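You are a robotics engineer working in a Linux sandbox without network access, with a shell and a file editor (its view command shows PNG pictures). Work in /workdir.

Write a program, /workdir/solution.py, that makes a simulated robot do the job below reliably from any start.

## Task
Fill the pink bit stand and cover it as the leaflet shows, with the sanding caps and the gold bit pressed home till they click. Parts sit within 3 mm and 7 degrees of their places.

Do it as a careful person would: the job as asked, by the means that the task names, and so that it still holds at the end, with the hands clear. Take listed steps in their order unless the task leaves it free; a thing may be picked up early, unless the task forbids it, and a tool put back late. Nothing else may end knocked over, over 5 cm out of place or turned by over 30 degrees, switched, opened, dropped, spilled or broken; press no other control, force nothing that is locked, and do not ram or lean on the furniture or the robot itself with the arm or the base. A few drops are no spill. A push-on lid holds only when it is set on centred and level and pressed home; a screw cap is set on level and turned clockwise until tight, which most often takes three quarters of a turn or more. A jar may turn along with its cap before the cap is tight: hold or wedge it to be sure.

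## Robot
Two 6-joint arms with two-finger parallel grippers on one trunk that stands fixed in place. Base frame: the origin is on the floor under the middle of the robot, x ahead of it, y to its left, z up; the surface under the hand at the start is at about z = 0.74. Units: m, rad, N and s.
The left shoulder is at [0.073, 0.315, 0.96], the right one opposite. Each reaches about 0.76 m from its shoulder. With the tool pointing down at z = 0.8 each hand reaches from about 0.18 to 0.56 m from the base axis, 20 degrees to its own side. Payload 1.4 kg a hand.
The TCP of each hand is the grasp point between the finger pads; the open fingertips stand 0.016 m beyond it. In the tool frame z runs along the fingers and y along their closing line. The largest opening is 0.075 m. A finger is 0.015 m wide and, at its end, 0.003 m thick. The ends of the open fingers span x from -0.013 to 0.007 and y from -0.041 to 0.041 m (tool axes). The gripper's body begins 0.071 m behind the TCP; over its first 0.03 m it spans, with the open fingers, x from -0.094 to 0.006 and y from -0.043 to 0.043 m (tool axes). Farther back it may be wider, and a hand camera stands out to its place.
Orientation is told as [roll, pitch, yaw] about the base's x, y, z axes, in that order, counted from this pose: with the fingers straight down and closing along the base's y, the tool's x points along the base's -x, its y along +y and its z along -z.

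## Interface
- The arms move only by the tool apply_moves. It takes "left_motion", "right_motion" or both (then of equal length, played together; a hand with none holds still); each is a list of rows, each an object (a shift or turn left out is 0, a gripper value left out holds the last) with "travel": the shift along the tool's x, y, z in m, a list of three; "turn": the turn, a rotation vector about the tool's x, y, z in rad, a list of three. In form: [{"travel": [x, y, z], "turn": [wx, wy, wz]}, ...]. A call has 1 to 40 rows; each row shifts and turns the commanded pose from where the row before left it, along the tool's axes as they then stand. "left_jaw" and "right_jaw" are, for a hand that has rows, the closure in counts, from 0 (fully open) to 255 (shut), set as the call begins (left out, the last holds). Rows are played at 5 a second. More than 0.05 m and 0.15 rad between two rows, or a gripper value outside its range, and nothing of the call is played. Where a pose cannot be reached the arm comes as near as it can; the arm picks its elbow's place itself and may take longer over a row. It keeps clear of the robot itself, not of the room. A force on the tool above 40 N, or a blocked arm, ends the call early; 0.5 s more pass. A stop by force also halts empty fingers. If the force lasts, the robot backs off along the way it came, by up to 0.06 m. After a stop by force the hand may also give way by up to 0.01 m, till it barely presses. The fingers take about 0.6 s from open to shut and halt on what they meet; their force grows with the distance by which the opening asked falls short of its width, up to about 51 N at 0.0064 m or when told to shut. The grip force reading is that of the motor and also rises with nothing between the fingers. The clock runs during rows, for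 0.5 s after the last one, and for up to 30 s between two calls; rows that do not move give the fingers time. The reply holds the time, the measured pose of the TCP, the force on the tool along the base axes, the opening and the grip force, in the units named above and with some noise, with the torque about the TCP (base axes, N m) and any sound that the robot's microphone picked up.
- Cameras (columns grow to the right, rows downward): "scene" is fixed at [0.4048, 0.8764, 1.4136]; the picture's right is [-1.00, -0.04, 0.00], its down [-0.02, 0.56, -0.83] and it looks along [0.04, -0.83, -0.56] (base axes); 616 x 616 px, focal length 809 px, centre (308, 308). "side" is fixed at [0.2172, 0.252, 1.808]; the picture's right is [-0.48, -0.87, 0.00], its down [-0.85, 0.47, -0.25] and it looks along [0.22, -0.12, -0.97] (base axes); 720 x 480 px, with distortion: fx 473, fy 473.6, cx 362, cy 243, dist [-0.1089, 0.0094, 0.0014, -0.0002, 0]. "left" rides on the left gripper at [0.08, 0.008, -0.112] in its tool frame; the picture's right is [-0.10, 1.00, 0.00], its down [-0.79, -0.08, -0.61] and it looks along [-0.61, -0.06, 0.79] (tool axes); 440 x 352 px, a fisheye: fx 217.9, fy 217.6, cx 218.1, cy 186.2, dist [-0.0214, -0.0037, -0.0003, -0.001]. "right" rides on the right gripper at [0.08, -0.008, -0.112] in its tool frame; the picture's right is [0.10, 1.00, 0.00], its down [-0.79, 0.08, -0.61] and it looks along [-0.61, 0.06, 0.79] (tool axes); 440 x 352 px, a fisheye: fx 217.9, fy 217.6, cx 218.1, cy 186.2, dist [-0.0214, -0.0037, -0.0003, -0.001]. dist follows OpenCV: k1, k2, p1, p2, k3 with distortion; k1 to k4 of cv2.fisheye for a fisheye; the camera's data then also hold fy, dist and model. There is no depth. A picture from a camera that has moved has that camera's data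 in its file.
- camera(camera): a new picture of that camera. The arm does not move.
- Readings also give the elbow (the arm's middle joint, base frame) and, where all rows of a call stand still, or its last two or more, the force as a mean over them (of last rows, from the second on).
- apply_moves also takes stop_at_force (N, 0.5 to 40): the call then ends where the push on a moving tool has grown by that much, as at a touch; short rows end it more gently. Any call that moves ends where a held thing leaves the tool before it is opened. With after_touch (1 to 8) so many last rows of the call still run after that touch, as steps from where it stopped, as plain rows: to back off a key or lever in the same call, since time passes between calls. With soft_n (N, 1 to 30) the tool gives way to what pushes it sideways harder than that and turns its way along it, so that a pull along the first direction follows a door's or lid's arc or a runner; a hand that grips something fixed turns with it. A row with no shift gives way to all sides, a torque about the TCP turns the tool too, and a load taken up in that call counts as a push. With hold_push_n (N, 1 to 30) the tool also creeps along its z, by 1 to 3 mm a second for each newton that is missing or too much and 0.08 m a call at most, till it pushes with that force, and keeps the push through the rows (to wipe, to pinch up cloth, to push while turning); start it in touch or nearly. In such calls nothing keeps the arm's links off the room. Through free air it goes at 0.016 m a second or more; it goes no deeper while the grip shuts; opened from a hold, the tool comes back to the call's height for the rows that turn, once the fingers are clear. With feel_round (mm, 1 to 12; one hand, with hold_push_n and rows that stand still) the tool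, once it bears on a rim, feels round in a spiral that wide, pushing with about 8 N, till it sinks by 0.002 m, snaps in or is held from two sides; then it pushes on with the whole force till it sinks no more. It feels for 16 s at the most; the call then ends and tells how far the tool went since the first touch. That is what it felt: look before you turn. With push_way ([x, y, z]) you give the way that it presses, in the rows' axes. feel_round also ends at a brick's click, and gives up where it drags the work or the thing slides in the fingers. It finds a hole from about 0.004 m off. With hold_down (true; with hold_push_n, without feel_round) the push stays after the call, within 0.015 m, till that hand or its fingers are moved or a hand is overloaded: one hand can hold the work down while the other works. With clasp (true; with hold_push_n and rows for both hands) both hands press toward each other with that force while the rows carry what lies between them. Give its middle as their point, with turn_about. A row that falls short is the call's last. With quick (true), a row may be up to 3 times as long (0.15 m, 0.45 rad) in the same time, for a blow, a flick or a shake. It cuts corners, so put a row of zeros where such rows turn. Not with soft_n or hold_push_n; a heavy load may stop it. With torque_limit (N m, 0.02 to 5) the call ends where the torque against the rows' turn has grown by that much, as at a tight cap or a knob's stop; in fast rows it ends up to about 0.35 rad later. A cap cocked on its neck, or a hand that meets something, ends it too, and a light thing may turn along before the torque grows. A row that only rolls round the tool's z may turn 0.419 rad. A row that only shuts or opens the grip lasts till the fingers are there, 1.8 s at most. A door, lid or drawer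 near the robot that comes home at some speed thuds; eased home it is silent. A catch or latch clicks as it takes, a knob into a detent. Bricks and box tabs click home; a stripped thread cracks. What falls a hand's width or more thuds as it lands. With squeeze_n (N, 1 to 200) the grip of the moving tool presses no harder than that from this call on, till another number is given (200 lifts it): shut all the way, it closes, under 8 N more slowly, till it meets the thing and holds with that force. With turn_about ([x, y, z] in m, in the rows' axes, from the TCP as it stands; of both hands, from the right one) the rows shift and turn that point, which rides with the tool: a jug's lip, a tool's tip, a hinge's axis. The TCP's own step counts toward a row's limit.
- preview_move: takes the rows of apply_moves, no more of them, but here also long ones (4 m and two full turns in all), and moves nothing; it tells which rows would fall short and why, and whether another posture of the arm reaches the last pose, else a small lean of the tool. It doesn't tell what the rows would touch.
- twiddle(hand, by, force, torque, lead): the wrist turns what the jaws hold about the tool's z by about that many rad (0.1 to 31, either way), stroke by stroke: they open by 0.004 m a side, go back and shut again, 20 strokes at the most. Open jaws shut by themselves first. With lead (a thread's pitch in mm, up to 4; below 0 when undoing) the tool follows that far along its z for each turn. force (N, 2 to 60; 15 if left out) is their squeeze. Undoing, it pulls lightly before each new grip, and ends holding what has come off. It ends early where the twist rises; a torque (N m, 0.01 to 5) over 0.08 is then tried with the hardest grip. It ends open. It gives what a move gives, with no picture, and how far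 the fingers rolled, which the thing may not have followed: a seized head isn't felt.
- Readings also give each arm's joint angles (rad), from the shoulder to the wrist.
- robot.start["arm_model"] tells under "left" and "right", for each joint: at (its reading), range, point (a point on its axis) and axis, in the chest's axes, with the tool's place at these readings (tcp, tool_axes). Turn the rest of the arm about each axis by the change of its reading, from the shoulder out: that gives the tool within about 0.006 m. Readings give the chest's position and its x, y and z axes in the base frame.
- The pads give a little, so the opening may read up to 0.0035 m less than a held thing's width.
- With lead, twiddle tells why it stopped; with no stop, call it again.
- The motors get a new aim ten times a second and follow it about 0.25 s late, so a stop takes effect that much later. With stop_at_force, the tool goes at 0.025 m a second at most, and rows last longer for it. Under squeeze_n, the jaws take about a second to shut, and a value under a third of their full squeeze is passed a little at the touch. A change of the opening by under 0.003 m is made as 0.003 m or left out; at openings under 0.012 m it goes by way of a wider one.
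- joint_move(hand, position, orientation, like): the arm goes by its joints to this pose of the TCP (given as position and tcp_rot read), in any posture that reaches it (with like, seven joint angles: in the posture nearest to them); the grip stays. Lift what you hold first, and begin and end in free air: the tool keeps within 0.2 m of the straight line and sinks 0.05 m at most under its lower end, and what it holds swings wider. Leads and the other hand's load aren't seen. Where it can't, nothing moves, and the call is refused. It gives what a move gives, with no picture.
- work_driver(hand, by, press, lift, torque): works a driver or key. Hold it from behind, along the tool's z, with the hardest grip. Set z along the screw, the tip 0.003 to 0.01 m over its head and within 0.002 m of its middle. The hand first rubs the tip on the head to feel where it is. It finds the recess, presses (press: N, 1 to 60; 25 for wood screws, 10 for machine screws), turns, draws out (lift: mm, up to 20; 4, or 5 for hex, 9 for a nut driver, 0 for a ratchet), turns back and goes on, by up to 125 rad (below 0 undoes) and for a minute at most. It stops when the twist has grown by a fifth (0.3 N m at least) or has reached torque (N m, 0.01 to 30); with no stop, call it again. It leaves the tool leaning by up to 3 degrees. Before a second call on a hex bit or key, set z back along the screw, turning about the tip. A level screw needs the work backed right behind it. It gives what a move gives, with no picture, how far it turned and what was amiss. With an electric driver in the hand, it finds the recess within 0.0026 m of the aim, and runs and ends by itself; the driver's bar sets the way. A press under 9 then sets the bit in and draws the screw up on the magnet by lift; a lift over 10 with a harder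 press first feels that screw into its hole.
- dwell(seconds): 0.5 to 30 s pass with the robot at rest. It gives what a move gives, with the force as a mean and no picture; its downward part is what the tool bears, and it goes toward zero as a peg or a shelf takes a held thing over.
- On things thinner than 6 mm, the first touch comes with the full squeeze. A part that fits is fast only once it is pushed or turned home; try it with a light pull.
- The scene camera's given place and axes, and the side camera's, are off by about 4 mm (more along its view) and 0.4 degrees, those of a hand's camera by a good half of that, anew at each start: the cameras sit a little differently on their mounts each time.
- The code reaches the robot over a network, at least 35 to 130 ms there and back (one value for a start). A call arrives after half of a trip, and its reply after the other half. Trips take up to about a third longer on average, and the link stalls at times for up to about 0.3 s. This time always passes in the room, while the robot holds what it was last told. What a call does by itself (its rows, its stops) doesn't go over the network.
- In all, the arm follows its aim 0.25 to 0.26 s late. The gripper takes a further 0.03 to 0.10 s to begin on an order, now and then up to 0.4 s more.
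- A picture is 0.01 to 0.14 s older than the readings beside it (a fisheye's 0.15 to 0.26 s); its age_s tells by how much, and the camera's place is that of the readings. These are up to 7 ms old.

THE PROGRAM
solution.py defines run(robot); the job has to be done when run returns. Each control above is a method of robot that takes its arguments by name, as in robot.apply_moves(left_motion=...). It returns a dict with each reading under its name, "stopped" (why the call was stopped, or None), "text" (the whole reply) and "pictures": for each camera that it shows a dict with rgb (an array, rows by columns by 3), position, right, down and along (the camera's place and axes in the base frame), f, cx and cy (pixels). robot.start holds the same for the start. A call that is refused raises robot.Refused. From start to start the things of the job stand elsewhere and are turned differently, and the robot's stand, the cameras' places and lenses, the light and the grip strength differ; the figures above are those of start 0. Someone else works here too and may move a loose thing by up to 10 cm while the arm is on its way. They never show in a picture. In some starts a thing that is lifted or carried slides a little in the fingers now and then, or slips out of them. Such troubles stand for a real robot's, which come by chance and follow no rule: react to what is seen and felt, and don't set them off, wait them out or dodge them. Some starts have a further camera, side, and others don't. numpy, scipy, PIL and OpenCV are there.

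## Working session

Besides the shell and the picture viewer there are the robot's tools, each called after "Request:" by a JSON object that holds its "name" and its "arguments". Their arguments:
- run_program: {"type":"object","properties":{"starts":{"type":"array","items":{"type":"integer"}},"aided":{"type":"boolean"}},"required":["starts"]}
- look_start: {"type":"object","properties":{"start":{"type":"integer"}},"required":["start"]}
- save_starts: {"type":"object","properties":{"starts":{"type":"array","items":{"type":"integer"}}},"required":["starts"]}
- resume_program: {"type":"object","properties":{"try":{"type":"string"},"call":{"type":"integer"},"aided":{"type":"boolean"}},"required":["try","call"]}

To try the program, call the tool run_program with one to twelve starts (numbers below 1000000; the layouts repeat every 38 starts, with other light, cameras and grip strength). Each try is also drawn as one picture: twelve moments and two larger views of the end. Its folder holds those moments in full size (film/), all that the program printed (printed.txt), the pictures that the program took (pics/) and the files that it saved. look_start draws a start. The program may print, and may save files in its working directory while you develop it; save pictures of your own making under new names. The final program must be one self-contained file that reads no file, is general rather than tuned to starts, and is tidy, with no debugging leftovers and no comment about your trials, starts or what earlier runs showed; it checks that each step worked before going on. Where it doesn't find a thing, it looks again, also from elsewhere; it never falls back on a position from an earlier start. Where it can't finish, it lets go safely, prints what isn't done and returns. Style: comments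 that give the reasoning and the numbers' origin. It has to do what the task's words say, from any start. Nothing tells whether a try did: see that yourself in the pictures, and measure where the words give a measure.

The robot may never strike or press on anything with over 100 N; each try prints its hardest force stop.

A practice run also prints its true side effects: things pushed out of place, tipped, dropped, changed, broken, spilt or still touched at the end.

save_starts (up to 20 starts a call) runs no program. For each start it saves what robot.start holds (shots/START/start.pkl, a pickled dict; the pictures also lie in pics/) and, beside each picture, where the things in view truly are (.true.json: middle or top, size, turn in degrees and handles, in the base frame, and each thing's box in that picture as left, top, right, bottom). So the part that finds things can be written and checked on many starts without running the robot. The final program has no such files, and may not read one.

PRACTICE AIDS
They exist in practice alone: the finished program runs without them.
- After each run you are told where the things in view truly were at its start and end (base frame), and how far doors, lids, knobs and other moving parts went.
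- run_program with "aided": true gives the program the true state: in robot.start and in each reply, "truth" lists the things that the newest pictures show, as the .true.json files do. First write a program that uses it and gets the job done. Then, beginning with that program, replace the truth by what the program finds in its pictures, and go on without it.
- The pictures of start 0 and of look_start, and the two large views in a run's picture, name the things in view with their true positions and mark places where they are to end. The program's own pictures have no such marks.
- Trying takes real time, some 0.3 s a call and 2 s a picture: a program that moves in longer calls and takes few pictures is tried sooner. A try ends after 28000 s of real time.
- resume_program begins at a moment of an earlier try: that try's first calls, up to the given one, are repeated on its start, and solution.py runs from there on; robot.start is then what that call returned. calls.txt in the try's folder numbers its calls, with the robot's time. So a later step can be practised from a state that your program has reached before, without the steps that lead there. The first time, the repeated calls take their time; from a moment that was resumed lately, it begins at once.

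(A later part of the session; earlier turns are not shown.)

Request:
{"name": "run_program", "arguments": {"starts": [1,8,7,9,11,15], "aided": true}}

```text
start 1: the program ran to its end; ended at 128 s after 56 calls; force stops 0; side effects: bit blue is still touched; picture: runs/030_start1/film.png
truly, at the start (base frame, m): bit stand middle [0.509, -0.175, 0.765], turned -2.0 degrees; orange polisher middle [0.573, -0.046, 0.746], turned -61.0 degrees; blue polisher middle [0.572, 0.138, 0.769], turned -90.0 degrees; green polisher middle [0.457, 0.187, 0.746], turned -56.0 degrees; yellow polisher middle [0.534, 0.165, 0.746], turned 88.0 degrees; pink polisher middle [0.572, 0.042, 0.769], turned -90.0 degrees; white polisher middle [0.608, 0.077, 0.747], turned 50.0 degrees; small mandrel middle [0.572, 0.074, 0.765], turned -90.0 degrees; medium mandrel middle [0.459, 0.063, 0.752], turned 109.0 degrees; large mandrel middle [0.467, 0.091, 0.754], turned 145.0 degrees; purple brush bit middle [0.502, 0.011, 0.746], turned 104.0 degrees; red felt bit middle [0.631, 0.133, 0.746], turned 34.0 degrees; drill handpiece middle [0.635, -0.307, 0.799], turned -85.0 degrees; clear dust cover middle [0.545, -0.413, 0.783], turned -106.0 degrees; small sanding cap middle [0.475, 0.01, 0.745], turned -59.0 degrees; medium sanding cap middle [0.472, 0.13, 0.755], turned -90.0 degrees
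truly, at the end (base frame, m): bit stand middle [0.509, -0.175, 0.765], turned -2.0 degrees; orange polisher middle [0.573, -0.046, 0.746], turned -61.0 degrees; blue polisher middle [0.3, -0.001, 0.925], turned -48.0 degrees; green polisher middle [0.457, 0.187, 0.746], turned -56.0 degrees; yellow polisher middle [0.534, 0.165, 0.746], turned 88.0 degrees; pink polisher middle [0.572, 0.042, 0.769], turned -90.0 degrees; white polisher middle [0.608, 0.077, 0.747], turned 50.0 degrees; small mandrel middle [0.572, 0.074, 0.765], turned -90.0 degrees; medium mandrel middle [0.459, 0.063, 0.752], turned 110.0 degrees; large mandrel middle [0.467, 0.091, 0.754], turned 145.0 degrees; purple brush bit middle [0.502, 0.011, 0.746], turned 104.0 degrees; red felt bit middle [0.631, 0.133, 0.746], turned 34.0 degrees; drill handpiece middle [0.635, -0.307, 0.799], turned -85.0 degrees; clear dust cover middle [0.545, -0.413, 0.783], turned -106.0 degrees; small sanding cap middle [0.475, 0.01, 0.745], turned -59.0 degrees; medium sanding cap middle [0.472, 0.13, 0.755], turned -90.0 degrees
pected, 0)] + [(expected @ flip, 20)] * part.is_bit:
                                          ~~~~~~~~~~~~~~~~~~~~~~~~^~~~~~~~~~~~~
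TypeError: can't multiply sequence by non-int of type 'numpy.bool'

t 128 cpu 15 calls 56 views 21

start 8: the program ran to its end; ended at 393 s after 188 calls; force stops 0; side effects: bit blue is still touched; picture: runs/030_start8/film.png
truly, at the start (base frame, m): bit stand middle [0.456, -0.027, 0.765], turned -89.0 degrees; orange polisher middle [0.49, 0.174, 0.767], turned -90.0 degrees; blue polisher middle [0.522, 0.238, 0.769], turned -90.0 degrees; green polisher middle [0.458, 0.142, 0.767], turned -90.0 degrees; yellow polisher middle [0.561, 0.203, 0.752], turned -74.0 degrees; pink polisher middle [0.462, 0.265, 0.746], turned 77.0 degrees; white polisher middle [0.458, 0.238, 0.767], turned -90.0 degrees; small mandrel middle [0.522, 0.174, 0.765], turned -90.0 degrees; medium mandrel middle [0.415, 0.254, 0.747], turned 161.0 degrees; large mandrel middle [0.565, 0.264, 0.748], turned 4.0 degrees; purple brush bit middle [0.439, 0.201, 0.768], turned 138.0 degrees; red felt bit middle [0.458, 0.174, 0.766], turned -90.0 degrees; drill handpiece middle [0.575, -0.235, 0.799], turned -90.0 degrees; clear dust cover middle [0.442, -0.321, 0.783], turned 74.0 degrees; small sanding cap middle [0.546, 0.117, 0.745], turned 119.0 degrees; medium sanding cap middle [0.376, 0.153, 0.746], turned -120.0 degrees
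truly, at the end (base frame, m): bit stand middle [0.456, -0.027, 0.765], turned -89.0 degrees; orange polisher middle [0.318, 0.467, 0.746], turned -126.0 degrees; blue polisher middle [0.291, 0.009, 0.921], turned -155.0 degrees; green polisher middle [0.369, -0.004, 0.746], turned -162.0 degrees; yellow polisher middle [0.561, 0.203, 0.752], turned -74.0 degrees; pink polisher middle [0.462, 0.265, 0.746], turned 77.0 degrees; white polisher middle [0.457, 0.238, 0.767], turned -90.0 degrees; small mandrel middle [0.521, 0.174, 0.765], turned -90.0 degrees; medium mandrel middle [0.415, 0.254, 0.747], turned 160.0 degrees; large mandrel middle [0.565, 0.264, 0.748], turned 4.0 degrees; purple brush bit middle [0.438, 0.201, 0.768], turned 138.0 degrees; red felt bit middle [0.457, 0.174, 0.766], turned -90.0 degrees; drill handpiece middle [0.575, -0.235, 0.799], turned -90.0 degrees; clear dust cover middle [0.442, -0.321, 0.783], turned 74.0 degrees; small sanding cap middle [0.546, 0.117, 0.745], turned 119.0 degrees; medium sanding cap middle [0.376, 0.153, 0.746], turned -120.0 degrees
Setback: how the orange is held is not to be seen
Setback: how the blue is held is not to be seen
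Setback: how the green is held is not to be seen
pected, 0)] + [(expected @ flip, 20)] * part.is_bit:
                                          ~~~~~~~~~~~~~~~~~~~~~~~~^~~~~~~~~~~~~
TypeError: can't multiply sequence by non-int of type 'numpy.bool'

t 393 cpu 30 calls 188 views 45

start 7: the program ran to its end; ended at 145 s after 57 calls; force stops 0; side effects: bit orange is still touched; picture: runs/030_start7/film.png
truly, at the start (base frame, m): bit stand middle [0.485, -0.01, 0.765], turned 149.0 degrees; orange polisher middle [0.54, 0.224, 0.767], turned -90.0 degrees; blue polisher middle [0.617, 0.258, 0.746], turned -11.0 degrees; green polisher middle [0.508, 0.192, 0.767], turned -90.0 degrees; yellow polisher middle [0.544, 0.153, 0.746], turned -69.0 degrees; pink polisher middle [0.572, 0.192, 0.769], turned -90.0 degrees; white polisher middle [0.517, 0.314, 0.746], turned 84.0 degrees; small mandrel middle [0.572, 0.224, 0.765], turned -90.0 degrees; medium mandrel middle [0.605, 0.132, 0.746], turned 21.0 degrees; large mandrel middle [0.558, 0.327, 0.748], turned 75.0 degrees; purple brush bit middle [0.628, 0.201, 0.746], turned 169.0 degrees; red felt bit middle [0.571, 0.257, 0.766], turned 23.0 degrees; drill handpiece middle [0.624, -0.189, 0.799], turned -82.0 degrees; clear dust cover middle [0.551, -0.259, 0.783], turned -82.0 degrees; small sanding cap middle [0.446, 0.31, 0.745], turned 51.0 degrees; medium sanding cap middle [0.472, 0.28, 0.755], turned -90.0 degrees
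truly, at the end (base frame, m): bit stand middle [0.485, -0.01, 0.765], turned 149.0 degrees; orange polisher middle [0.287, 0.004, 0.916], turned -81.0 degrees; blue polisher middle [0.617, 0.258, 0.746], turned -11.0 degrees; green polisher middle [0.508, 0.192, 0.767], turned -90.0 degrees; yellow polisher middle [0.544, 0.153, 0.746], turned -69.0 degrees; pink polisher middle [0.572, 0.192, 0.769], turned -90.0 degrees; white polisher middle [0.517, 0.314, 0.746], turned 84.0 degrees; small mandrel middle [0.572, 0.224, 0.765], turned -90.0 degrees; medium mandrel middle [0.605, 0.132, 0.746], turned 21.0 degrees; large mandrel middle [0.558, 0.327, 0.748], turned 75.0 degrees; purple brush bit middle [0.628, 0.201, 0.746], turned 169.0 degrees; red felt bit middle [0.571, 0.257, 0.766], turned 23.0 degrees; drill handpiece middle [0.624, -0.189, 0.799], turned -82.0 degrees; clear dust cover middle [0.551, -0.259, 0.783], turned -82.0 degrees; small sanding cap middle [0.446, 0.31, 0.745], turned 51.0 degrees; medium sanding cap middle [0.472, 0.28, 0.755], turned -90.0 degrees
pected, 0)] + [(expected @ flip, 20)] * part.is_bit:
                                          ~~~~~~~~~~~~~~~~~~~~~~~~^~~~~~~~~~~~~
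TypeError: can't multiply sequence by non-int of type 'numpy.bool'

t 145 cpu 16 calls 57 views 21

start 9: the program ran to its end; ended at 138 s after 56 calls; force stops 0; side effects: bit orange is still touched; picture: runs/030_start9/film.png
truly, at the start (base frame, m): bit stand middle [0.45, 0.031, 0.765], turned -30.0 degrees; orange polisher middle [0.49, 0.224, 0.767], turned -90.0 degrees; blue polisher middle [0.56, 0.222, 0.747], turned 34.0 degrees; green polisher middle [0.272, 0.344, 0.746], turned -87.0 degrees; yellow polisher middle [0.395, 0.279, 0.746], turned -179.0 degrees; pink polisher middle [0.522, 0.192, 0.769], turned -90.0 degrees; white polisher middle [0.392, 0.314, 0.746], turned 90.0 degrees; small mandrel middle [0.522, 0.224, 0.765], turned -90.0 degrees; medium mandrel middle [0.458, 0.256, 0.767], turned -90.0 degrees; large mandrel middle [0.429, 0.174, 0.754], turned 179.0 degrees; purple brush bit middle [0.522, 0.256, 0.767], turned -90.0 degrees; red felt bit middle [0.394, 0.153, 0.746], turned -62.0 degrees; drill handpiece middle [0.581, -0.197, 0.799], turned -95.0 degrees; clear dust cover middle [0.4, -0.262, 0.781], turned -118.0 degrees; small sanding cap middle [0.421, 0.201, 0.753], turned -90.0 degrees; medium sanding cap middle [0.552, 0.339, 0.747], turned -96.0 degrees
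truly, at the end (base frame, m): bit stand middle [0.45, 0.031, 0.765], turned -30.0 degrees; orange polisher middle [0.3, 0.005, 0.923], turned -79.0 degrees; blue polisher middle [0.56, 0.222, 0.747], turned 34.0 degrees; green polisher middle [0.272, 0.344, 0.746], turned -87.0 degrees; yellow polisher middle [0.395, 0.279, 0.746], turned -179.0 degrees; pink polisher middle [0.522, 0.192, 0.769], turned -90.0 degrees; white polisher middle [0.392, 0.314, 0.746], turned 90.0 degrees; small mandrel middle [0.522, 0.224, 0.765], turned -90.0 degrees; medium mandrel middle [0.458, 0.256, 0.767], turned -90.0 degrees; large mandrel middle [0.429, 0.174, 0.754], turned 179.0 degrees; purple brush bit middle [0.522, 0.256, 0.767], turned -90.0 degrees; red felt bit middle [0.394, 0.153, 0.746], turned -62.0 degrees; drill handpiece middle [0.581, -0.197, 0.799], turned -95.0 degrees; clear dust cover middle [0.4, -0.262, 0.781], turned -118.0 degrees; small sanding cap middle [0.421, 0.201, 0.753], turned -90.0 degrees; medium sanding cap middle [0.552, 0.339, 0.747], turned -96.0 degrees
pected, 0)] + [(expected @ flip, 20)] * part.is_bit:
                                          ~~~~~~~~~~~~~~~~~~~~~~~~^~~~~~~~~~~~~
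TypeError: can't multiply sequence by non-int of type 'numpy.bool'

t 138 cpu 15 calls 56 views 21

start 11: the program ran to its end; ended at 135 s after 57 calls; force stops 0; side effects: bit blue is still touched; picture: runs/030_start11/film.png
truly, at the start (base frame, m): bit stand middle [0.455, -0.09, 0.765], turned -90.0 degrees; orange polisher middle [0.55, 0.245, 0.746], turned 74.0 degrees; blue polisher middle [0.522, 0.188, 0.769], turned -90.0 degrees; green polisher middle [0.432, 0.214, 0.746], turned 85.0 degrees; yellow polisher middle [0.405, 0.21, 0.747], turned -143.0 degrees; pink polisher middle [0.604, 0.102, 0.746], turned 35.0 degrees; white polisher middle [0.458, 0.188, 0.767], turned -90.0 degrees; small mandrel middle [0.522, 0.124, 0.765], turned -90.0 degrees; medium mandrel middle [0.458, 0.156, 0.767], turned -90.0 degrees; large mandrel middle [0.591, 0.174, 0.748], turned 7.0 degrees; purple brush bit middle [0.409, 0.067, 0.746], turned -106.0 degrees; red felt bit middle [0.458, 0.124, 0.766], turned -90.0 degrees; drill handpiece middle [0.575, -0.285, 0.799], turned -90.0 degrees; clear dust cover middle [0.459, -0.39, 0.783], turned 132.0 degrees; small sanding cap middle [0.422, 0.1, 0.753], turned -90.0 degrees; medium sanding cap middle [0.422, 0.18, 0.755], turned -90.0 degrees
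truly, at the end (base frame, m): bit stand middle [0.455, -0.09, 0.765], turned -90.0 degrees; orange polisher middle [0.55, 0.245, 0.746], turned 74.0 degrees; blue polisher middle [0.293, -0.001, 0.927], turned -94.0 degrees; green polisher middle [0.432, 0.214, 0.746], turned 85.0 degrees; yellow polisher middle [0.405, 0.21, 0.747], turned -143.0 degrees; pink polisher middle [0.604, 0.102, 0.746], turned 35.0 degrees; white polisher middle [0.458, 0.188, 0.767], turned -90.0 degrees; small mandrel middle [0.522, 0.124, 0.765], turned -90.0 degrees; medium mandrel middle [0.458, 0.156, 0.767], turned -90.0 degrees; large mandrel middle [0.591, 0.174, 0.748], turned 7.0 degrees; purple brush bit middle [0.409, 0.067, 0.746], turned -106.0 degrees; red felt bit middle [0.458, 0.124, 0.766], turned -90.0 degrees; drill handpiece middle [0.575, -0.285, 0.799], turned -90.0 degrees; clear dust cover middle [0.459, -0.39, 0.783], turned 132.0 degrees; small sanding cap middle [0.422, 0.1, 0.753], turned -90.0 degrees; medium sanding cap middle [0.422, 0.18, 0.755], turned -90.0 degrees
pected, 0)] + [(expected @ flip, 20)] * part.is_bit:
                                          ~~~~~~~~~~~~~~~~~~~~~~~~^~~~~~~~~~~~~
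TypeError: can't multiply sequence by non-int of type 'numpy.bool'

t 134 cpu 16 calls 57 views 21

start 15: the program ran to its end; ended at 139 s after 60 calls; force stops 0; side effects: bit green is still touched; picture: runs/030_start15/film.png
truly, at the start (base frame, m): bit stand middle [0.448, -0.108, 0.765], turned 6.0 degrees; orange polisher middle [0.422, 0.02, 0.752], turned -145.0 degrees; blue polisher middle [0.571, 0.084, 0.746], turned -156.0 degrees; green polisher middle [0.458, 0.042, 0.767], turned -90.0 degrees; yellow polisher middle [0.401, 0.081, 0.752], turned 102.0 degrees; pink polisher middle [0.659, 0.192, 0.746], turned -108.0 degrees; white polisher middle [0.458, 0.138, 0.767], turned -90.0 degrees; small mandrel middle [0.522, 0.074, 0.765], turned -90.0 degrees; medium mandrel middle [0.458, 0.106, 0.767], turned -90.0 degrees; large mandrel middle [0.566, 0.11, 0.748], turned 131.0 degrees; purple brush bit middle [0.395, 0.159, 0.746], turned 121.0 degrees; red felt bit middle [0.458, 0.074, 0.766], turned -90.0 degrees; drill handpiece middle [0.575, -0.335, 0.799], turned -90.0 degrees; clear dust cover middle [0.461, -0.423, 0.783], turned -51.0 degrees; small sanding cap middle [0.422, 0.05, 0.753], turned -90.0 degrees; medium sanding cap middle [0.422, 0.13, 0.755], turned -90.0 degrees
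truly, at the end (base frame, m): bit stand middle [0.448, -0.108, 0.765], turned 6.0 degrees; orange polisher middle [0.415, 0.016, 0.752], turned -146.0 degrees; blue polisher middle [0.571, 0.084, 0.746], turned -156.0 degrees; green polisher middle [0.294, 0.006, 0.923], turned 18.0 degrees; yellow polisher middle [0.4, 0.083, 0.752], turned 102.0 degrees; pink polisher middle [0.659, 0.192, 0.746], turned -108.0 degrees; white polisher middle [0.458, 0.138, 0.767], turned -90.0 degrees; small mandrel middle [0.522, 0.074, 0.765], turned -90.0 degrees; medium mandrel middle [0.458, 0.106, 0.767], turned -90.0 degrees; large mandrel middle [0.566, 0.11, 0.748], turned 131.0 degrees; purple brush bit middle [0.395, 0.159, 0.746], turned 121.0 degrees; red felt bit middle [0.458, 0.074, 0.766], turned -90.0 degrees; drill handpiece middle [0.575, -0.335, 0.799], turned -90.0 degrees; clear dust cover middle [0.461, -0.423, 0.783], turned -51.0 degrees; small sanding cap middle [0.422, 0.05, 0.753], turned -90.0 degrees; medium sanding cap middle [0.422, 0.13, 0.755], turned -90.0 degrees
pected, 0)] + [(expected @ flip, 20)] * part.is_bit:
                                          ~~~~~~~~~~~~~~~~~~~~~~~~^~~~~~~~~~~~~
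TypeError: can't multiply sequence by non-int of type 'numpy.bool'

t 138 cpu 15 calls 60 views 23
```

```bash
cd /workdir; ls; wc -l src/*; ls runs | tail -20
```

```text
__pycache__
big1.py
big2.py
big3.py
big4.py
body1.py
body2.py
body3.py
brief.sh
build.py
cache_fit1.pkl
cache_fit10.pkl
cache_fit14.pkl
cache_fit18.pkl
cache_fit2.pkl
cache_fit23.pkl
cache_fit25.pkl
cache_fit3.pkl
cache_fit31.pkl
cache_fit37.pkl
cache_fit4.pkl
cache_fit5.pkl
cache_fit6.pkl
cache_fit8.pkl
cache_pk1.pkl
cache_pk2.pkl
cache_pk3.pkl
cache_pk4.pkl
cal1.py
cal10.py
cal2.py
cal3.py
cal4.py
cal5.py
cal6.py
cal7.py
cal8.py
cal9.py
cal_0.pkl
cal_38.pkl
cal_76.pkl
cal_all.pkl
cal_arm.pkl
cal_f.pkl
col1.py
colors0.py
common.py
cov1.py
cov2.py
crop.py
d3.sh
det1.py
det2.py
det3.py
dev.py
dev2.py
devkit.py
devrig.py
dv.py
dv2.py
dv3.py
ed.py
exp_a.py
exp_b.py
exp_c.py
exp_d.py
exp_e.py
feas.py
fing.py
fing2.py
fing3.py
fing4.py
ga1.py
ga2.py
ga3.py
ga4.py
geo1.py
geo2.py
gv.py
h_plan_grid.bak
hard1.py
ho1.py
hp1.py
hp2.py
hp3.py
kin.py
lv.py
mont.py
mos.py
mos2.py
o1.txt
o2.txt
ov1.py
own_left.pkl
own_right.pkl
pics
pin1.py
pin2.py
plan1.py
plan2.py
prev.pkl
prof.py
reach1.py
reach2.py
rep1.py
runs
se1.pkl
se1.py
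se2.py
se3.pkl
se3.py
se4.py
shots
solution.py
src
start0
stat1.py
stat2.py
stuck1.py
sv.py
t_phys.py
tscene.py
view
views_left.pkl
      0 src/__pycache__
    260 src/a_base.py
    159 src/b_arm.py
    296 src/c_marks.py
    173 src/d_track.py
    100 src/e_room.py
    227 src/f_rig.py
    324 src/g_parts.py
    236 src/h_plan.py
    101 src/i_gauge.py
    267 src/j_scene.py
    509 src/k_job.py
   2652 total
023_start13
023_start14
023_start2
024_start2
025_start2
026_start14
026_start2
026_start51
027_start2
027_start5
027_start51
028_start1
028_start8
029_start1
030_start1
030_start11
030_start15
030_start7
030_start8
030_start9wc: src/__pycache__: Is a directory
```

```bash
cd /workdir; cat src/a_base.py src/b_arm.py
```

```text
import copy

import cv2
import numpy as np
from scipy import ndimage
from scipy.optimize import linear_sum_assignment

MM = 0.001
DEG = np.pi / 180
TABLE = 0.74                       # height of the table top; the world frame is tied to it
EX, EY, UP = np.eye(3)
HANDS = ("left", "right")
OTHER = {"left": "right", "right": "left"}
DOWN_POSE = np.diag([-1.0, 1.0, -1.0])   # tool axes when roll, pitch and yaw read zero
RANDOM = np.random.default_rng(0)


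# ---------------------------------------------------------------- geometry

def unit(v):
    v = np.asarray(v, float)
    return v / np.maximum(np.linalg.norm(v, axis=-1, keepdims=True), 1e-12)


def norm(v):
    return np.linalg.norm(v, axis=-1)


def cross(a, b):
    """np.cross without its overhead, which dominates on arrays as small as these."""
    a, b = np.asarray(a, float), np.asarray(b, float)
    return a[..., [1, 2, 0]] * b[..., [2, 0, 1]] - a[..., [2, 0, 1]] * b[..., [1, 2, 0]]


def rot(v):
    return cv2.Rodrigues(np.array(v, float))[0]


def rotvec(R):
    v = 0.5 * np.array([R[2, 1] - R[1, 2], R[0, 2] - R[2, 0], R[1, 0] - R[0, 1]])
    s, c = np.sqrt(v @ v), 0.5 * (R[0, 0] + R[1, 1] + R[2, 2] - 1)
    if c < -0.99:
        return cv2.Rodrigues(np.ascontiguousarray(R))[0].ravel()
    return v * (np.arctan2(s, c) / s) if s > 1e-12 else v


def angle(a, b):
    return np.arctan2(norm(cross(a, b)), np.sum(np.multiply(a, b), -1))


def turn_onto(a, b):
    """The least rotation that takes direction a to direction b."""
    return rot(unit(cross(a, b)) * angle(a, b))


def across(axis):
    """Two unit vectors square to an axis and to each other."""
    u = unit(cross(axis, EX if abs(axis[0]) < 0.8 else EY))
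    return u, cross(axis, u)


def frame(R=None, p=(0, 0, 0)):
    M = np.eye(4)
    if R is not None:
        M[:3, :3] = R
    M[:3, 3] = p
    return M


def flat_frame(x, y, yaw):
    """Frame of a thing that stands on the table."""
    return frame(rot(UP * yaw), (x, y, TABLE))


def inverse(M):
    return frame(M[:3, :3].T, -M[:3, :3].T @ M[:3, 3])


def carry(M, points):
    return np.asarray(points, float) @ M[:3, :3].T + M[:3, 3]


def shifted(M, d):
    return frame(M[:3, :3], M[:3, 3] + d)


def nudge(v):
    """Small motion from six numbers: shift, then rotation vector."""
    return frame(rot(v[3:]), v[:3])


def twist(M):
    """The six numbers of a small motion."""
    return np.r_[M[:3, 3], rotvec(M[:3, :3])]


def blend(A, B, t):
    turn = rotvec(A[:3, :3].T @ B[:3, :3])
    return frame(A[:3, :3] @ rot(turn * t), A[:3, 3] + (B[:3, 3] - A[:3, 3]) * t)


def gap(A, B):
    """Distance and angle between two poses."""
    return norm(A[:3, 3] - B[:3, 3]), norm(rotvec(A[:3, :3].T @ B[:3, :3]))


def alike(A, B):
    """Whether two frames differ by no more than a landmark's do from picture to picture."""
    distance, turn = gap(A, B)
    return distance < 6 * MM and turn < 4 * DEG


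def circle(n):
    a = (np.arange(n) + 0.5) * 2 * np.pi / n
    return np.stack([np.cos(a), np.sin(a), 0 * a], 1)


def grid(xs, ys, z):
    return np.stack(np.broadcast_arrays(np.asarray(xs)[:, None], np.asarray(ys)[None, :], z), -1)


class Box:
    """A box given by two corners in a frame of its own."""

    def __init__(self, low, high, colour=None, M=np.eye(4)):
        self.low, self.high = np.array(low, float), np.array(high, float)
        self.colour, self.M = colour, M

    def at(self, M):
        return Box(self.low, self.high, self.colour, M @ self.M)

    def local(self, points):
        return (points - self.M[:3, 3]) @ self.M[:3, :3]

    def corners(self):
        pick = np.array([[i, j, k] for i in (0, 1) for j in (0, 1) for k in (0, 1)])
        return carry(self.M, np.where(pick, self.high, self.low))

    def distance(self, points):
        """Signed distance, negative inside."""
        p = self.local(points)
        d = np.maximum(self.low - p, p - self.high)
        return norm(np.maximum(d, 0)) + np.minimum(d.max(-1), 0)

    def entry(self, eye, points):
        """Where the sight lines to the points enter the box (1 = at the point), inf if never."""
        o = self.local(eye)
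        d = self.local(points) - o
        d = np.where(np.abs(d) < 1e-9, 1e-9, d)
        a, b = (self.low - o) / d, (self.high - o) / d
        near, far = np.minimum(a, b).max(-1), np.maximum(a, b).min(-1)
        return np.where((near < far) & (far > 0), near, np.inf)


# ---------------------------------------------------------------- pictures

WOOD = np.array([165.0, 135.0, 102.0])   # every picture is balanced to show the table like this
FISHEYE_RIM = 1.03                       # radius of the lit part of a hand's picture, in focal lengths


class View:
    """One picture with its lens, its corrected pose and the pixels that show the room."""

    def __init__(self, camera, picture):
        self.camera = camera
        self.raw = picture["rgb"]
        self.rgb = self.raw.astype(np.float32)
        self.focal = np.array([picture["f"], picture.get("fy", picture["f"])], float)
        self.centre = np.array([picture["cx"], picture["cy"]], float)
        self.model, self.dist = picture.get("model"), picture.get("dist")
        axes = np.array([picture["right"], picture["down"], picture["along"]], float).T
        u, _, vt = np.linalg.svd(axes)
        self.told = frame(u @ vt, picture["position"])
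        self.pose = self.told
        self.free = np.zeros(self.raw.shape[:2], np.uint8)
        self.free[2:-2, 2:-2] = 1
        if self.model == "fisheye":        # its picture is round, and black in the corners
            v, u = np.indices(self.free.shape)
            self.free[np.hypot(u - self.centre[0], v - self.centre[1]) > FISHEYE_RIM * self.focal[0]] = 0
        self.marks = []                    # the landmarks that gave its pose
        self.shared = {}                   # images derived from it, made when first needed

    @property
    def eye(self):
        return self.pose[:3, 3]

    def seen_from(self, M):
        """The same picture, with its pose given in the frame M."""
        view = copy.copy(self)
        view.pose = inverse(M) @ self.pose
        return view

    def lens(self, c):
        """Pixels of points given in the camera's frame."""
        if self.model == "fisheye":
            r = np.maximum(np.hypot(c[..., 0], c[..., 1]), 1e-9)
            t = np.minimum(np.arctan2(r, c[..., 2]), 1.6)
            t2, k = t * t, self.dist
            xy = c[..., :2] * (t * (1 + t2 * (k[0] + t2 * (k[1] + t2 * (k[2] + t2 * k[3])))) / r)[..., None]
        else:
            xy = c[..., :2] / np.maximum(c[..., 2:], 1e-3)
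        return xy * self.focal + self.centre

    def project(self, points):
        return self.lens((points - self.eye) @ self.pose[:3, :3])

    def rays(self, uv):
        """Unit sight lines of pixels, in the world's axes."""
        xy = (np.asarray(uv, float) - self.centre) / self.focal
        if self.model != "fisheye":
            c = unit(np.concatenate([xy, np.ones_like(xy[..., :1])], -1))
        else:
            bent = np.maximum(norm(xy), 1e-9)
            t, k = bent, self.dist
            for _ in range(5):
                t2 = np.minimum(t * t, 2.5)
                t = bent / (1 + t2 * (k[0] + t2 * (k[1] + t2 * (k[2] + t2 * k[3]))))
            c = np.concatenate([xy * (np.sin(t) / bent)[..., None], np.cos(t)[..., None]], -1)
        return c @ self.pose[:3, :3].T

    def scale(self, points):
        """Pixels per metre at these points."""
        return self.focal[0] / norm(points - self.eye)

    def read(self, uv, image=None, how=cv2.INTER_LINEAR):
        """Values of the picture (or of an image of its size) at pixel positions of any shape."""
        image = self.rgb if image is None else image
        flat = np.asarray(uv, np.float32).reshape(-1, 2)
        n, width = len(flat), min(max(len(flat), 1), 4096)      # remap takes no longer rows
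        padded = np.zeros((max(-(-n // width), 1) * width, 2), np.float32)
        padded[:n] = flat
        out = cv2.remap(image, padded.reshape(-1, width, 2), None, how)
        return out.reshape((-1,) + image.shape[2:])[:n].reshape(np.shape(uv)[:-1] + image.shape[2:])

    def shows(self, uv):
        return self.read(uv, self.free, cv2.INTER_NEAREST) > 0

    def without(self, clouds, margin):
        """The same picture, less the convex hulls of some point clouds widened by some pixels."""
        view = copy.copy(self)
        view.free = self.free.copy()
        for points in clouds:
            c = (points - self.eye) @ self.pose[:3, :3]
            uv = self.lens(c[c[:, 2] > 0.1 * norm(c)])
            if len(uv) >= 3:
                hull = cv2.convexHull(np.round(np.clip(uv, -3000, 3000)).astype(np.int32))
                cv2.fillConvexPoly(view.free, hull, 0)
                if margin:
                    cv2.polylines(view.free, [hull], True, 0, 2 * margin)
        return view

    def balance(self, last_gain):
        """Take out colour cast and exposure, with the bare wood as the reference."""
        uv = self.project(grid(np.arange(0.24, 0.66, 0.006), np.arange(-0.5, 0.55, 0.006), TABLE))
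        c = self.read(uv[self.shows(uv)])
        wood = c[(c[:, 0] > 1.02 * c[:, 1]) & (c[:, 0] < 1.45 * c[:, 1]) & (c[:, 1] > 1.1 * c[:, 2])
                 & (c[:, 0] > 60) & (c[:, 0] < 250)]
        gain = WOOD / np.median(wood, 0) if len(wood) > 200 else last_gain
        self.rgb = self.raw.astype(np.float32) * gain.astype(np.float32)
        return gain
from a_base import *


# ---------------------------------------------------------------- the arms
# Lengths and ranges are those of robot.start["arm_model"]. Both arms are built alike: a turn about
# the upright, three pitch joints, a yaw joint and a roll, whose axis passes 44 mm beside the TCP.

SHOULDER = {"left": np.array([0.06, 0.3, 0.96]), "right": np.array([0.06, -0.3, 0.96])}
UPPER_ARM, FOREARM, FOREARM_RISE, WRIST, HAND, HAND_OFFSET = 0.264, 0.245, 0.06, 0.074, 0.1663, 0.044
JOINT_AXES = (2, 1, 1, 1, 2, 0)
ELBOW_KINK = np.arctan2(FOREARM_RISE, FOREARM)
LOW_LIMIT = np.array([-2.0, -1.536, ELBOW_KINK + 0.2 - np.pi / 2, -1.536, -1.536, -2.06])
HIGH_LIMIT = np.array([2.0, 2.06, 1.48, 1.536, 1.536, 2.06])


def spin(axis, angles):
    """Frames turned about one of their own axes, for an array of angles."""
    M = np.zeros(np.shape(angles) + (4, 4))
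    a, b = (axis + 1) % 3, (axis + 2) % 3
    M[..., axis, axis] = M[..., 3, 3] = 1
    M[..., a, a] = M[..., b, b] = np.cos(angles)
    M[..., b, a] = np.sin(angles)
    M[..., a, b] = -M[..., b, a]
    return M


def twist_slopes(M, point):
    """Shift of a point and turn (world axes) for each of the six small motions of frame M."""
    R = M[:3, :3]
    return np.block([[R, cross(R.T, point - M[:3, 3]).T], [np.zeros((3, 3)), R]])


class Arm:
    """Kinematics of one arm, as its motors read it and as it truly is. The difference is a small
    motion ahead of each joint, one at the TCP and one at the camera's mount."""

    def __init__(self, hand):
        self.shoulder = SHOULDER[hand]
        steps = (self.shoulder, (0.02, 0, 0), (0, 0, UPPER_ARM), (FOREARM, 0, FOREARM_RISE), (WRIST, 0, 0), (0, 0, 0))
        self.links = [frame(None, p) for p in steps] + [frame(rot(EY * np.pi / 2), (HAND, 0, -HAND_OFFSET))]
        self.mount = np.eye(4)             # the camera in the tool's frame, as it is given
        self.set_errors(np.zeros(48))

    def set_errors(self, x):
        small = [nudge(v) for v in x.reshape(8, 6)]
        self.true_links = [link @ e for link, e in zip(self.links, small)]
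        self.true_mount = self.mount @ small[7]

    def chain(self, q, links):
        """The frames ahead of the six joints, then the tool's. q may hold many postures."""
        frames = [links[0]]
        for i, axis in enumerate(JOINT_AXES):
            frames.append(frames[-1] @ spin(axis, q[..., i]) @ links[i + 1])
        return frames

    def read_pose(self, q):
        return self.chain(q, self.links)[-1]

    def pose(self, q):
        return self.chain(q, self.true_links)[-1]

    def jacobian(self, q, point):
        frames = self.chain(q, self.true_links)
        return np.stack([twist_slopes(M, point)[:, 3 + axis] for M, axis in zip(frames, JOINT_AXES)], 1)

    def read_angles(self, M):
        """The posture (elbow up) in which the motors read the pose M."""
        x, z = M[..., :3, 0], M[..., :3, 2]
        w = M[..., :3, 3] - HAND * z - HAND_OFFSET * x - self.shoulder
        base = np.arctan2(w[..., 1], w[..., 0])
        R = spin(2, -base)[..., :3, :3] @ M[..., :3, :3]
        pitch = np.arctan2(-R[..., 2, 2], R[..., 0, 2])
        yaw = np.arcsin(np.clip(R[..., 1, 2], -1, 1))
        R = (spin(2, -yaw) @ spin(1, -pitch))[..., :3, :3] @ R
        roll = np.arctan2(R[..., 1, 0], -R[..., 2, 0])
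        out = np.hypot(w[..., 0], w[..., 1]) - 0.02 - WRIST * np.cos(pitch)
        up = w[..., 2] + WRIST * np.sin(pitch)
        fore = np.hypot(FOREARM, FOREARM_RISE)
        bend = np.arccos(np.clip((out * out + up * up - UPPER_ARM ** 2 - fore ** 2) / (2 * UPPER_ARM * fore), -1, 1))
        lean = np.arctan2(out, up) - np.arctan2(fore * np.sin(bend), UPPER_ARM + fore * np.cos(bend))
        elbow = bend + ELBOW_KINK - np.pi / 2
        return np.stack([base, lean, elbow, pitch - lean - elbow, yaw, roll], -1)

    def angles(self, M, passes=4):
        """The posture in which the tool truly has the pose M; each pass gains a digit."""
        q = self.read_angles(M)
        for _ in range(passes):
            q = self.read_angles(self.read_pose(q) @ np.linalg.inv(self.pose(q)) @ M)
        return q


def leeway(q):
    """Least distance of a posture from the joints' limits; negative if it is out of reach."""
    return np.minimum(q - LOW_LIMIT, HIGH_LIMIT - q).min(-1)


def reading_pose(reply, hand):
    roll, pitch, yaw = reply[hand + "_tcp_rot"]
    return frame(rot(UP * yaw) @ rot(EY * pitch) @ rot(EX * roll) @ DOWN_POSE, reply[hand + "_position"])


# ---------------------------------------------------------------- the shape of a hand
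# From the robot's data and from pictures that one hand took of the other. A finger is a wedge:
# straight on the camera's side, flaring on the other, and thicker toward its root.

TIP, FINGER_EDGE, WIDE_OPEN = 0.016, 0.0065, 0.075
FINGER_Z = np.array([-0.071, -0.052, -0.046, -0.033, -0.012, 0.004, TIP])
FINGER_FLARE = np.array([-0.094, -0.094, -0.072, -0.050, -0.030, -0.016, -0.003])
FINGER_THICK = np.array([0.030, 0.027, 0.023, 0.0165, 0.0075, 0.0046, 0.0025])
HAND_BOXES = [Box((-0.094, -0.050, -0.100), (0.007, 0.050, -0.062)),      # body
              Box((-0.076, -0.032, -0.200), (-0.012, 0.032, -0.100)),     # motor and roll joint
              Box((-0.012, -0.010, -0.130), (0.070, 0.010, -0.112)),      # camera's boom
              Box((0.070, -0.020, -0.137), (0.102, 0.020, -0.103))]       # camera
# A rougher cover of the same, to keep the two arms apart: x, y, z and radius.
HAND_BALLS = np.array([(-3, 0, 0, 20), (-15, 0, -28, 35), (-15, 25, -70, 42), (-15, -25, -70, 42), (-70, 25, -72, 42),
                       (-70, -25, -72, 42), (-44, 0, -125, 48), (-44, 0, -170, 50), (30, 0, -121, 25),
                       (86, 0, -120, 31)]) * MM


def within_pad(p):
    """How far points (tool frame) lie inside the fingers' side view; 0.7 is the cosine of the flare."""
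    x, z = p[..., 0], p[..., 2]
    return np.minimum(np.minimum(FINGER_EDGE - x, TIP - z), 0.7 * (x - np.interp(z, FINGER_Z, FINGER_FLARE)))


def finger_distance(p, opening):
    """Signed distance of points (tool frame) from the nearer finger."""
    y, z = np.abs(p[..., 1]) - opening / 2, p[..., 2]
    a = np.maximum(-within_pad(p), FINGER_Z[0] - z)
    b = np.maximum(-y, 0.95 * (y - np.interp(z, FINGER_Z, FINGER_THICK)))
    return np.hypot(np.maximum(a, 0), np.maximum(b, 0)) + np.minimum(np.maximum(a, b), 0)


def hand_distance(p, opening):
    d = finger_distance(p, opening)
    behind = p[..., 2] < -0.02
    d[behind] = np.min([d[behind]] + [box.distance(p[behind]) for box in HAND_BOXES], 0)
    return d


def shut_hand():
    """Points on the edges of a shut hand, dense at the fingertips, and how each moves as it opens."""
    rows = []
    for z in (TIP, 0.012, 0.007, 0.001, -0.005, -0.012, -0.022, -0.033, -0.046, -0.052):
        flare, thick = np.interp(z, FINGER_Z, FINGER_FLARE), np.interp(z, FINGER_Z, FINGER_THICK)
        rows += [(x, side * y, z, side / 2) for x in np.linspace(flare, FINGER_EDGE, 3)
                 for y in (0, thick) for side in (-1, 1)]
    for box in HAND_BOXES:
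        xs, ys, zs = np.linspace(box.low, box.high, 3).T
        rows += [(x, y, z, 0) for x in xs for y in ys for z in zs]
    rows = np.array(rows)
    return rows[:, :3], rows[:, 3:] * EY


SHUT_HAND, HAND_SPREAD = shut_hand()


def hand_points(opening):
    return SHUT_HAND + np.asarray(opening)[..., None, None] * HAND_SPREAD
```

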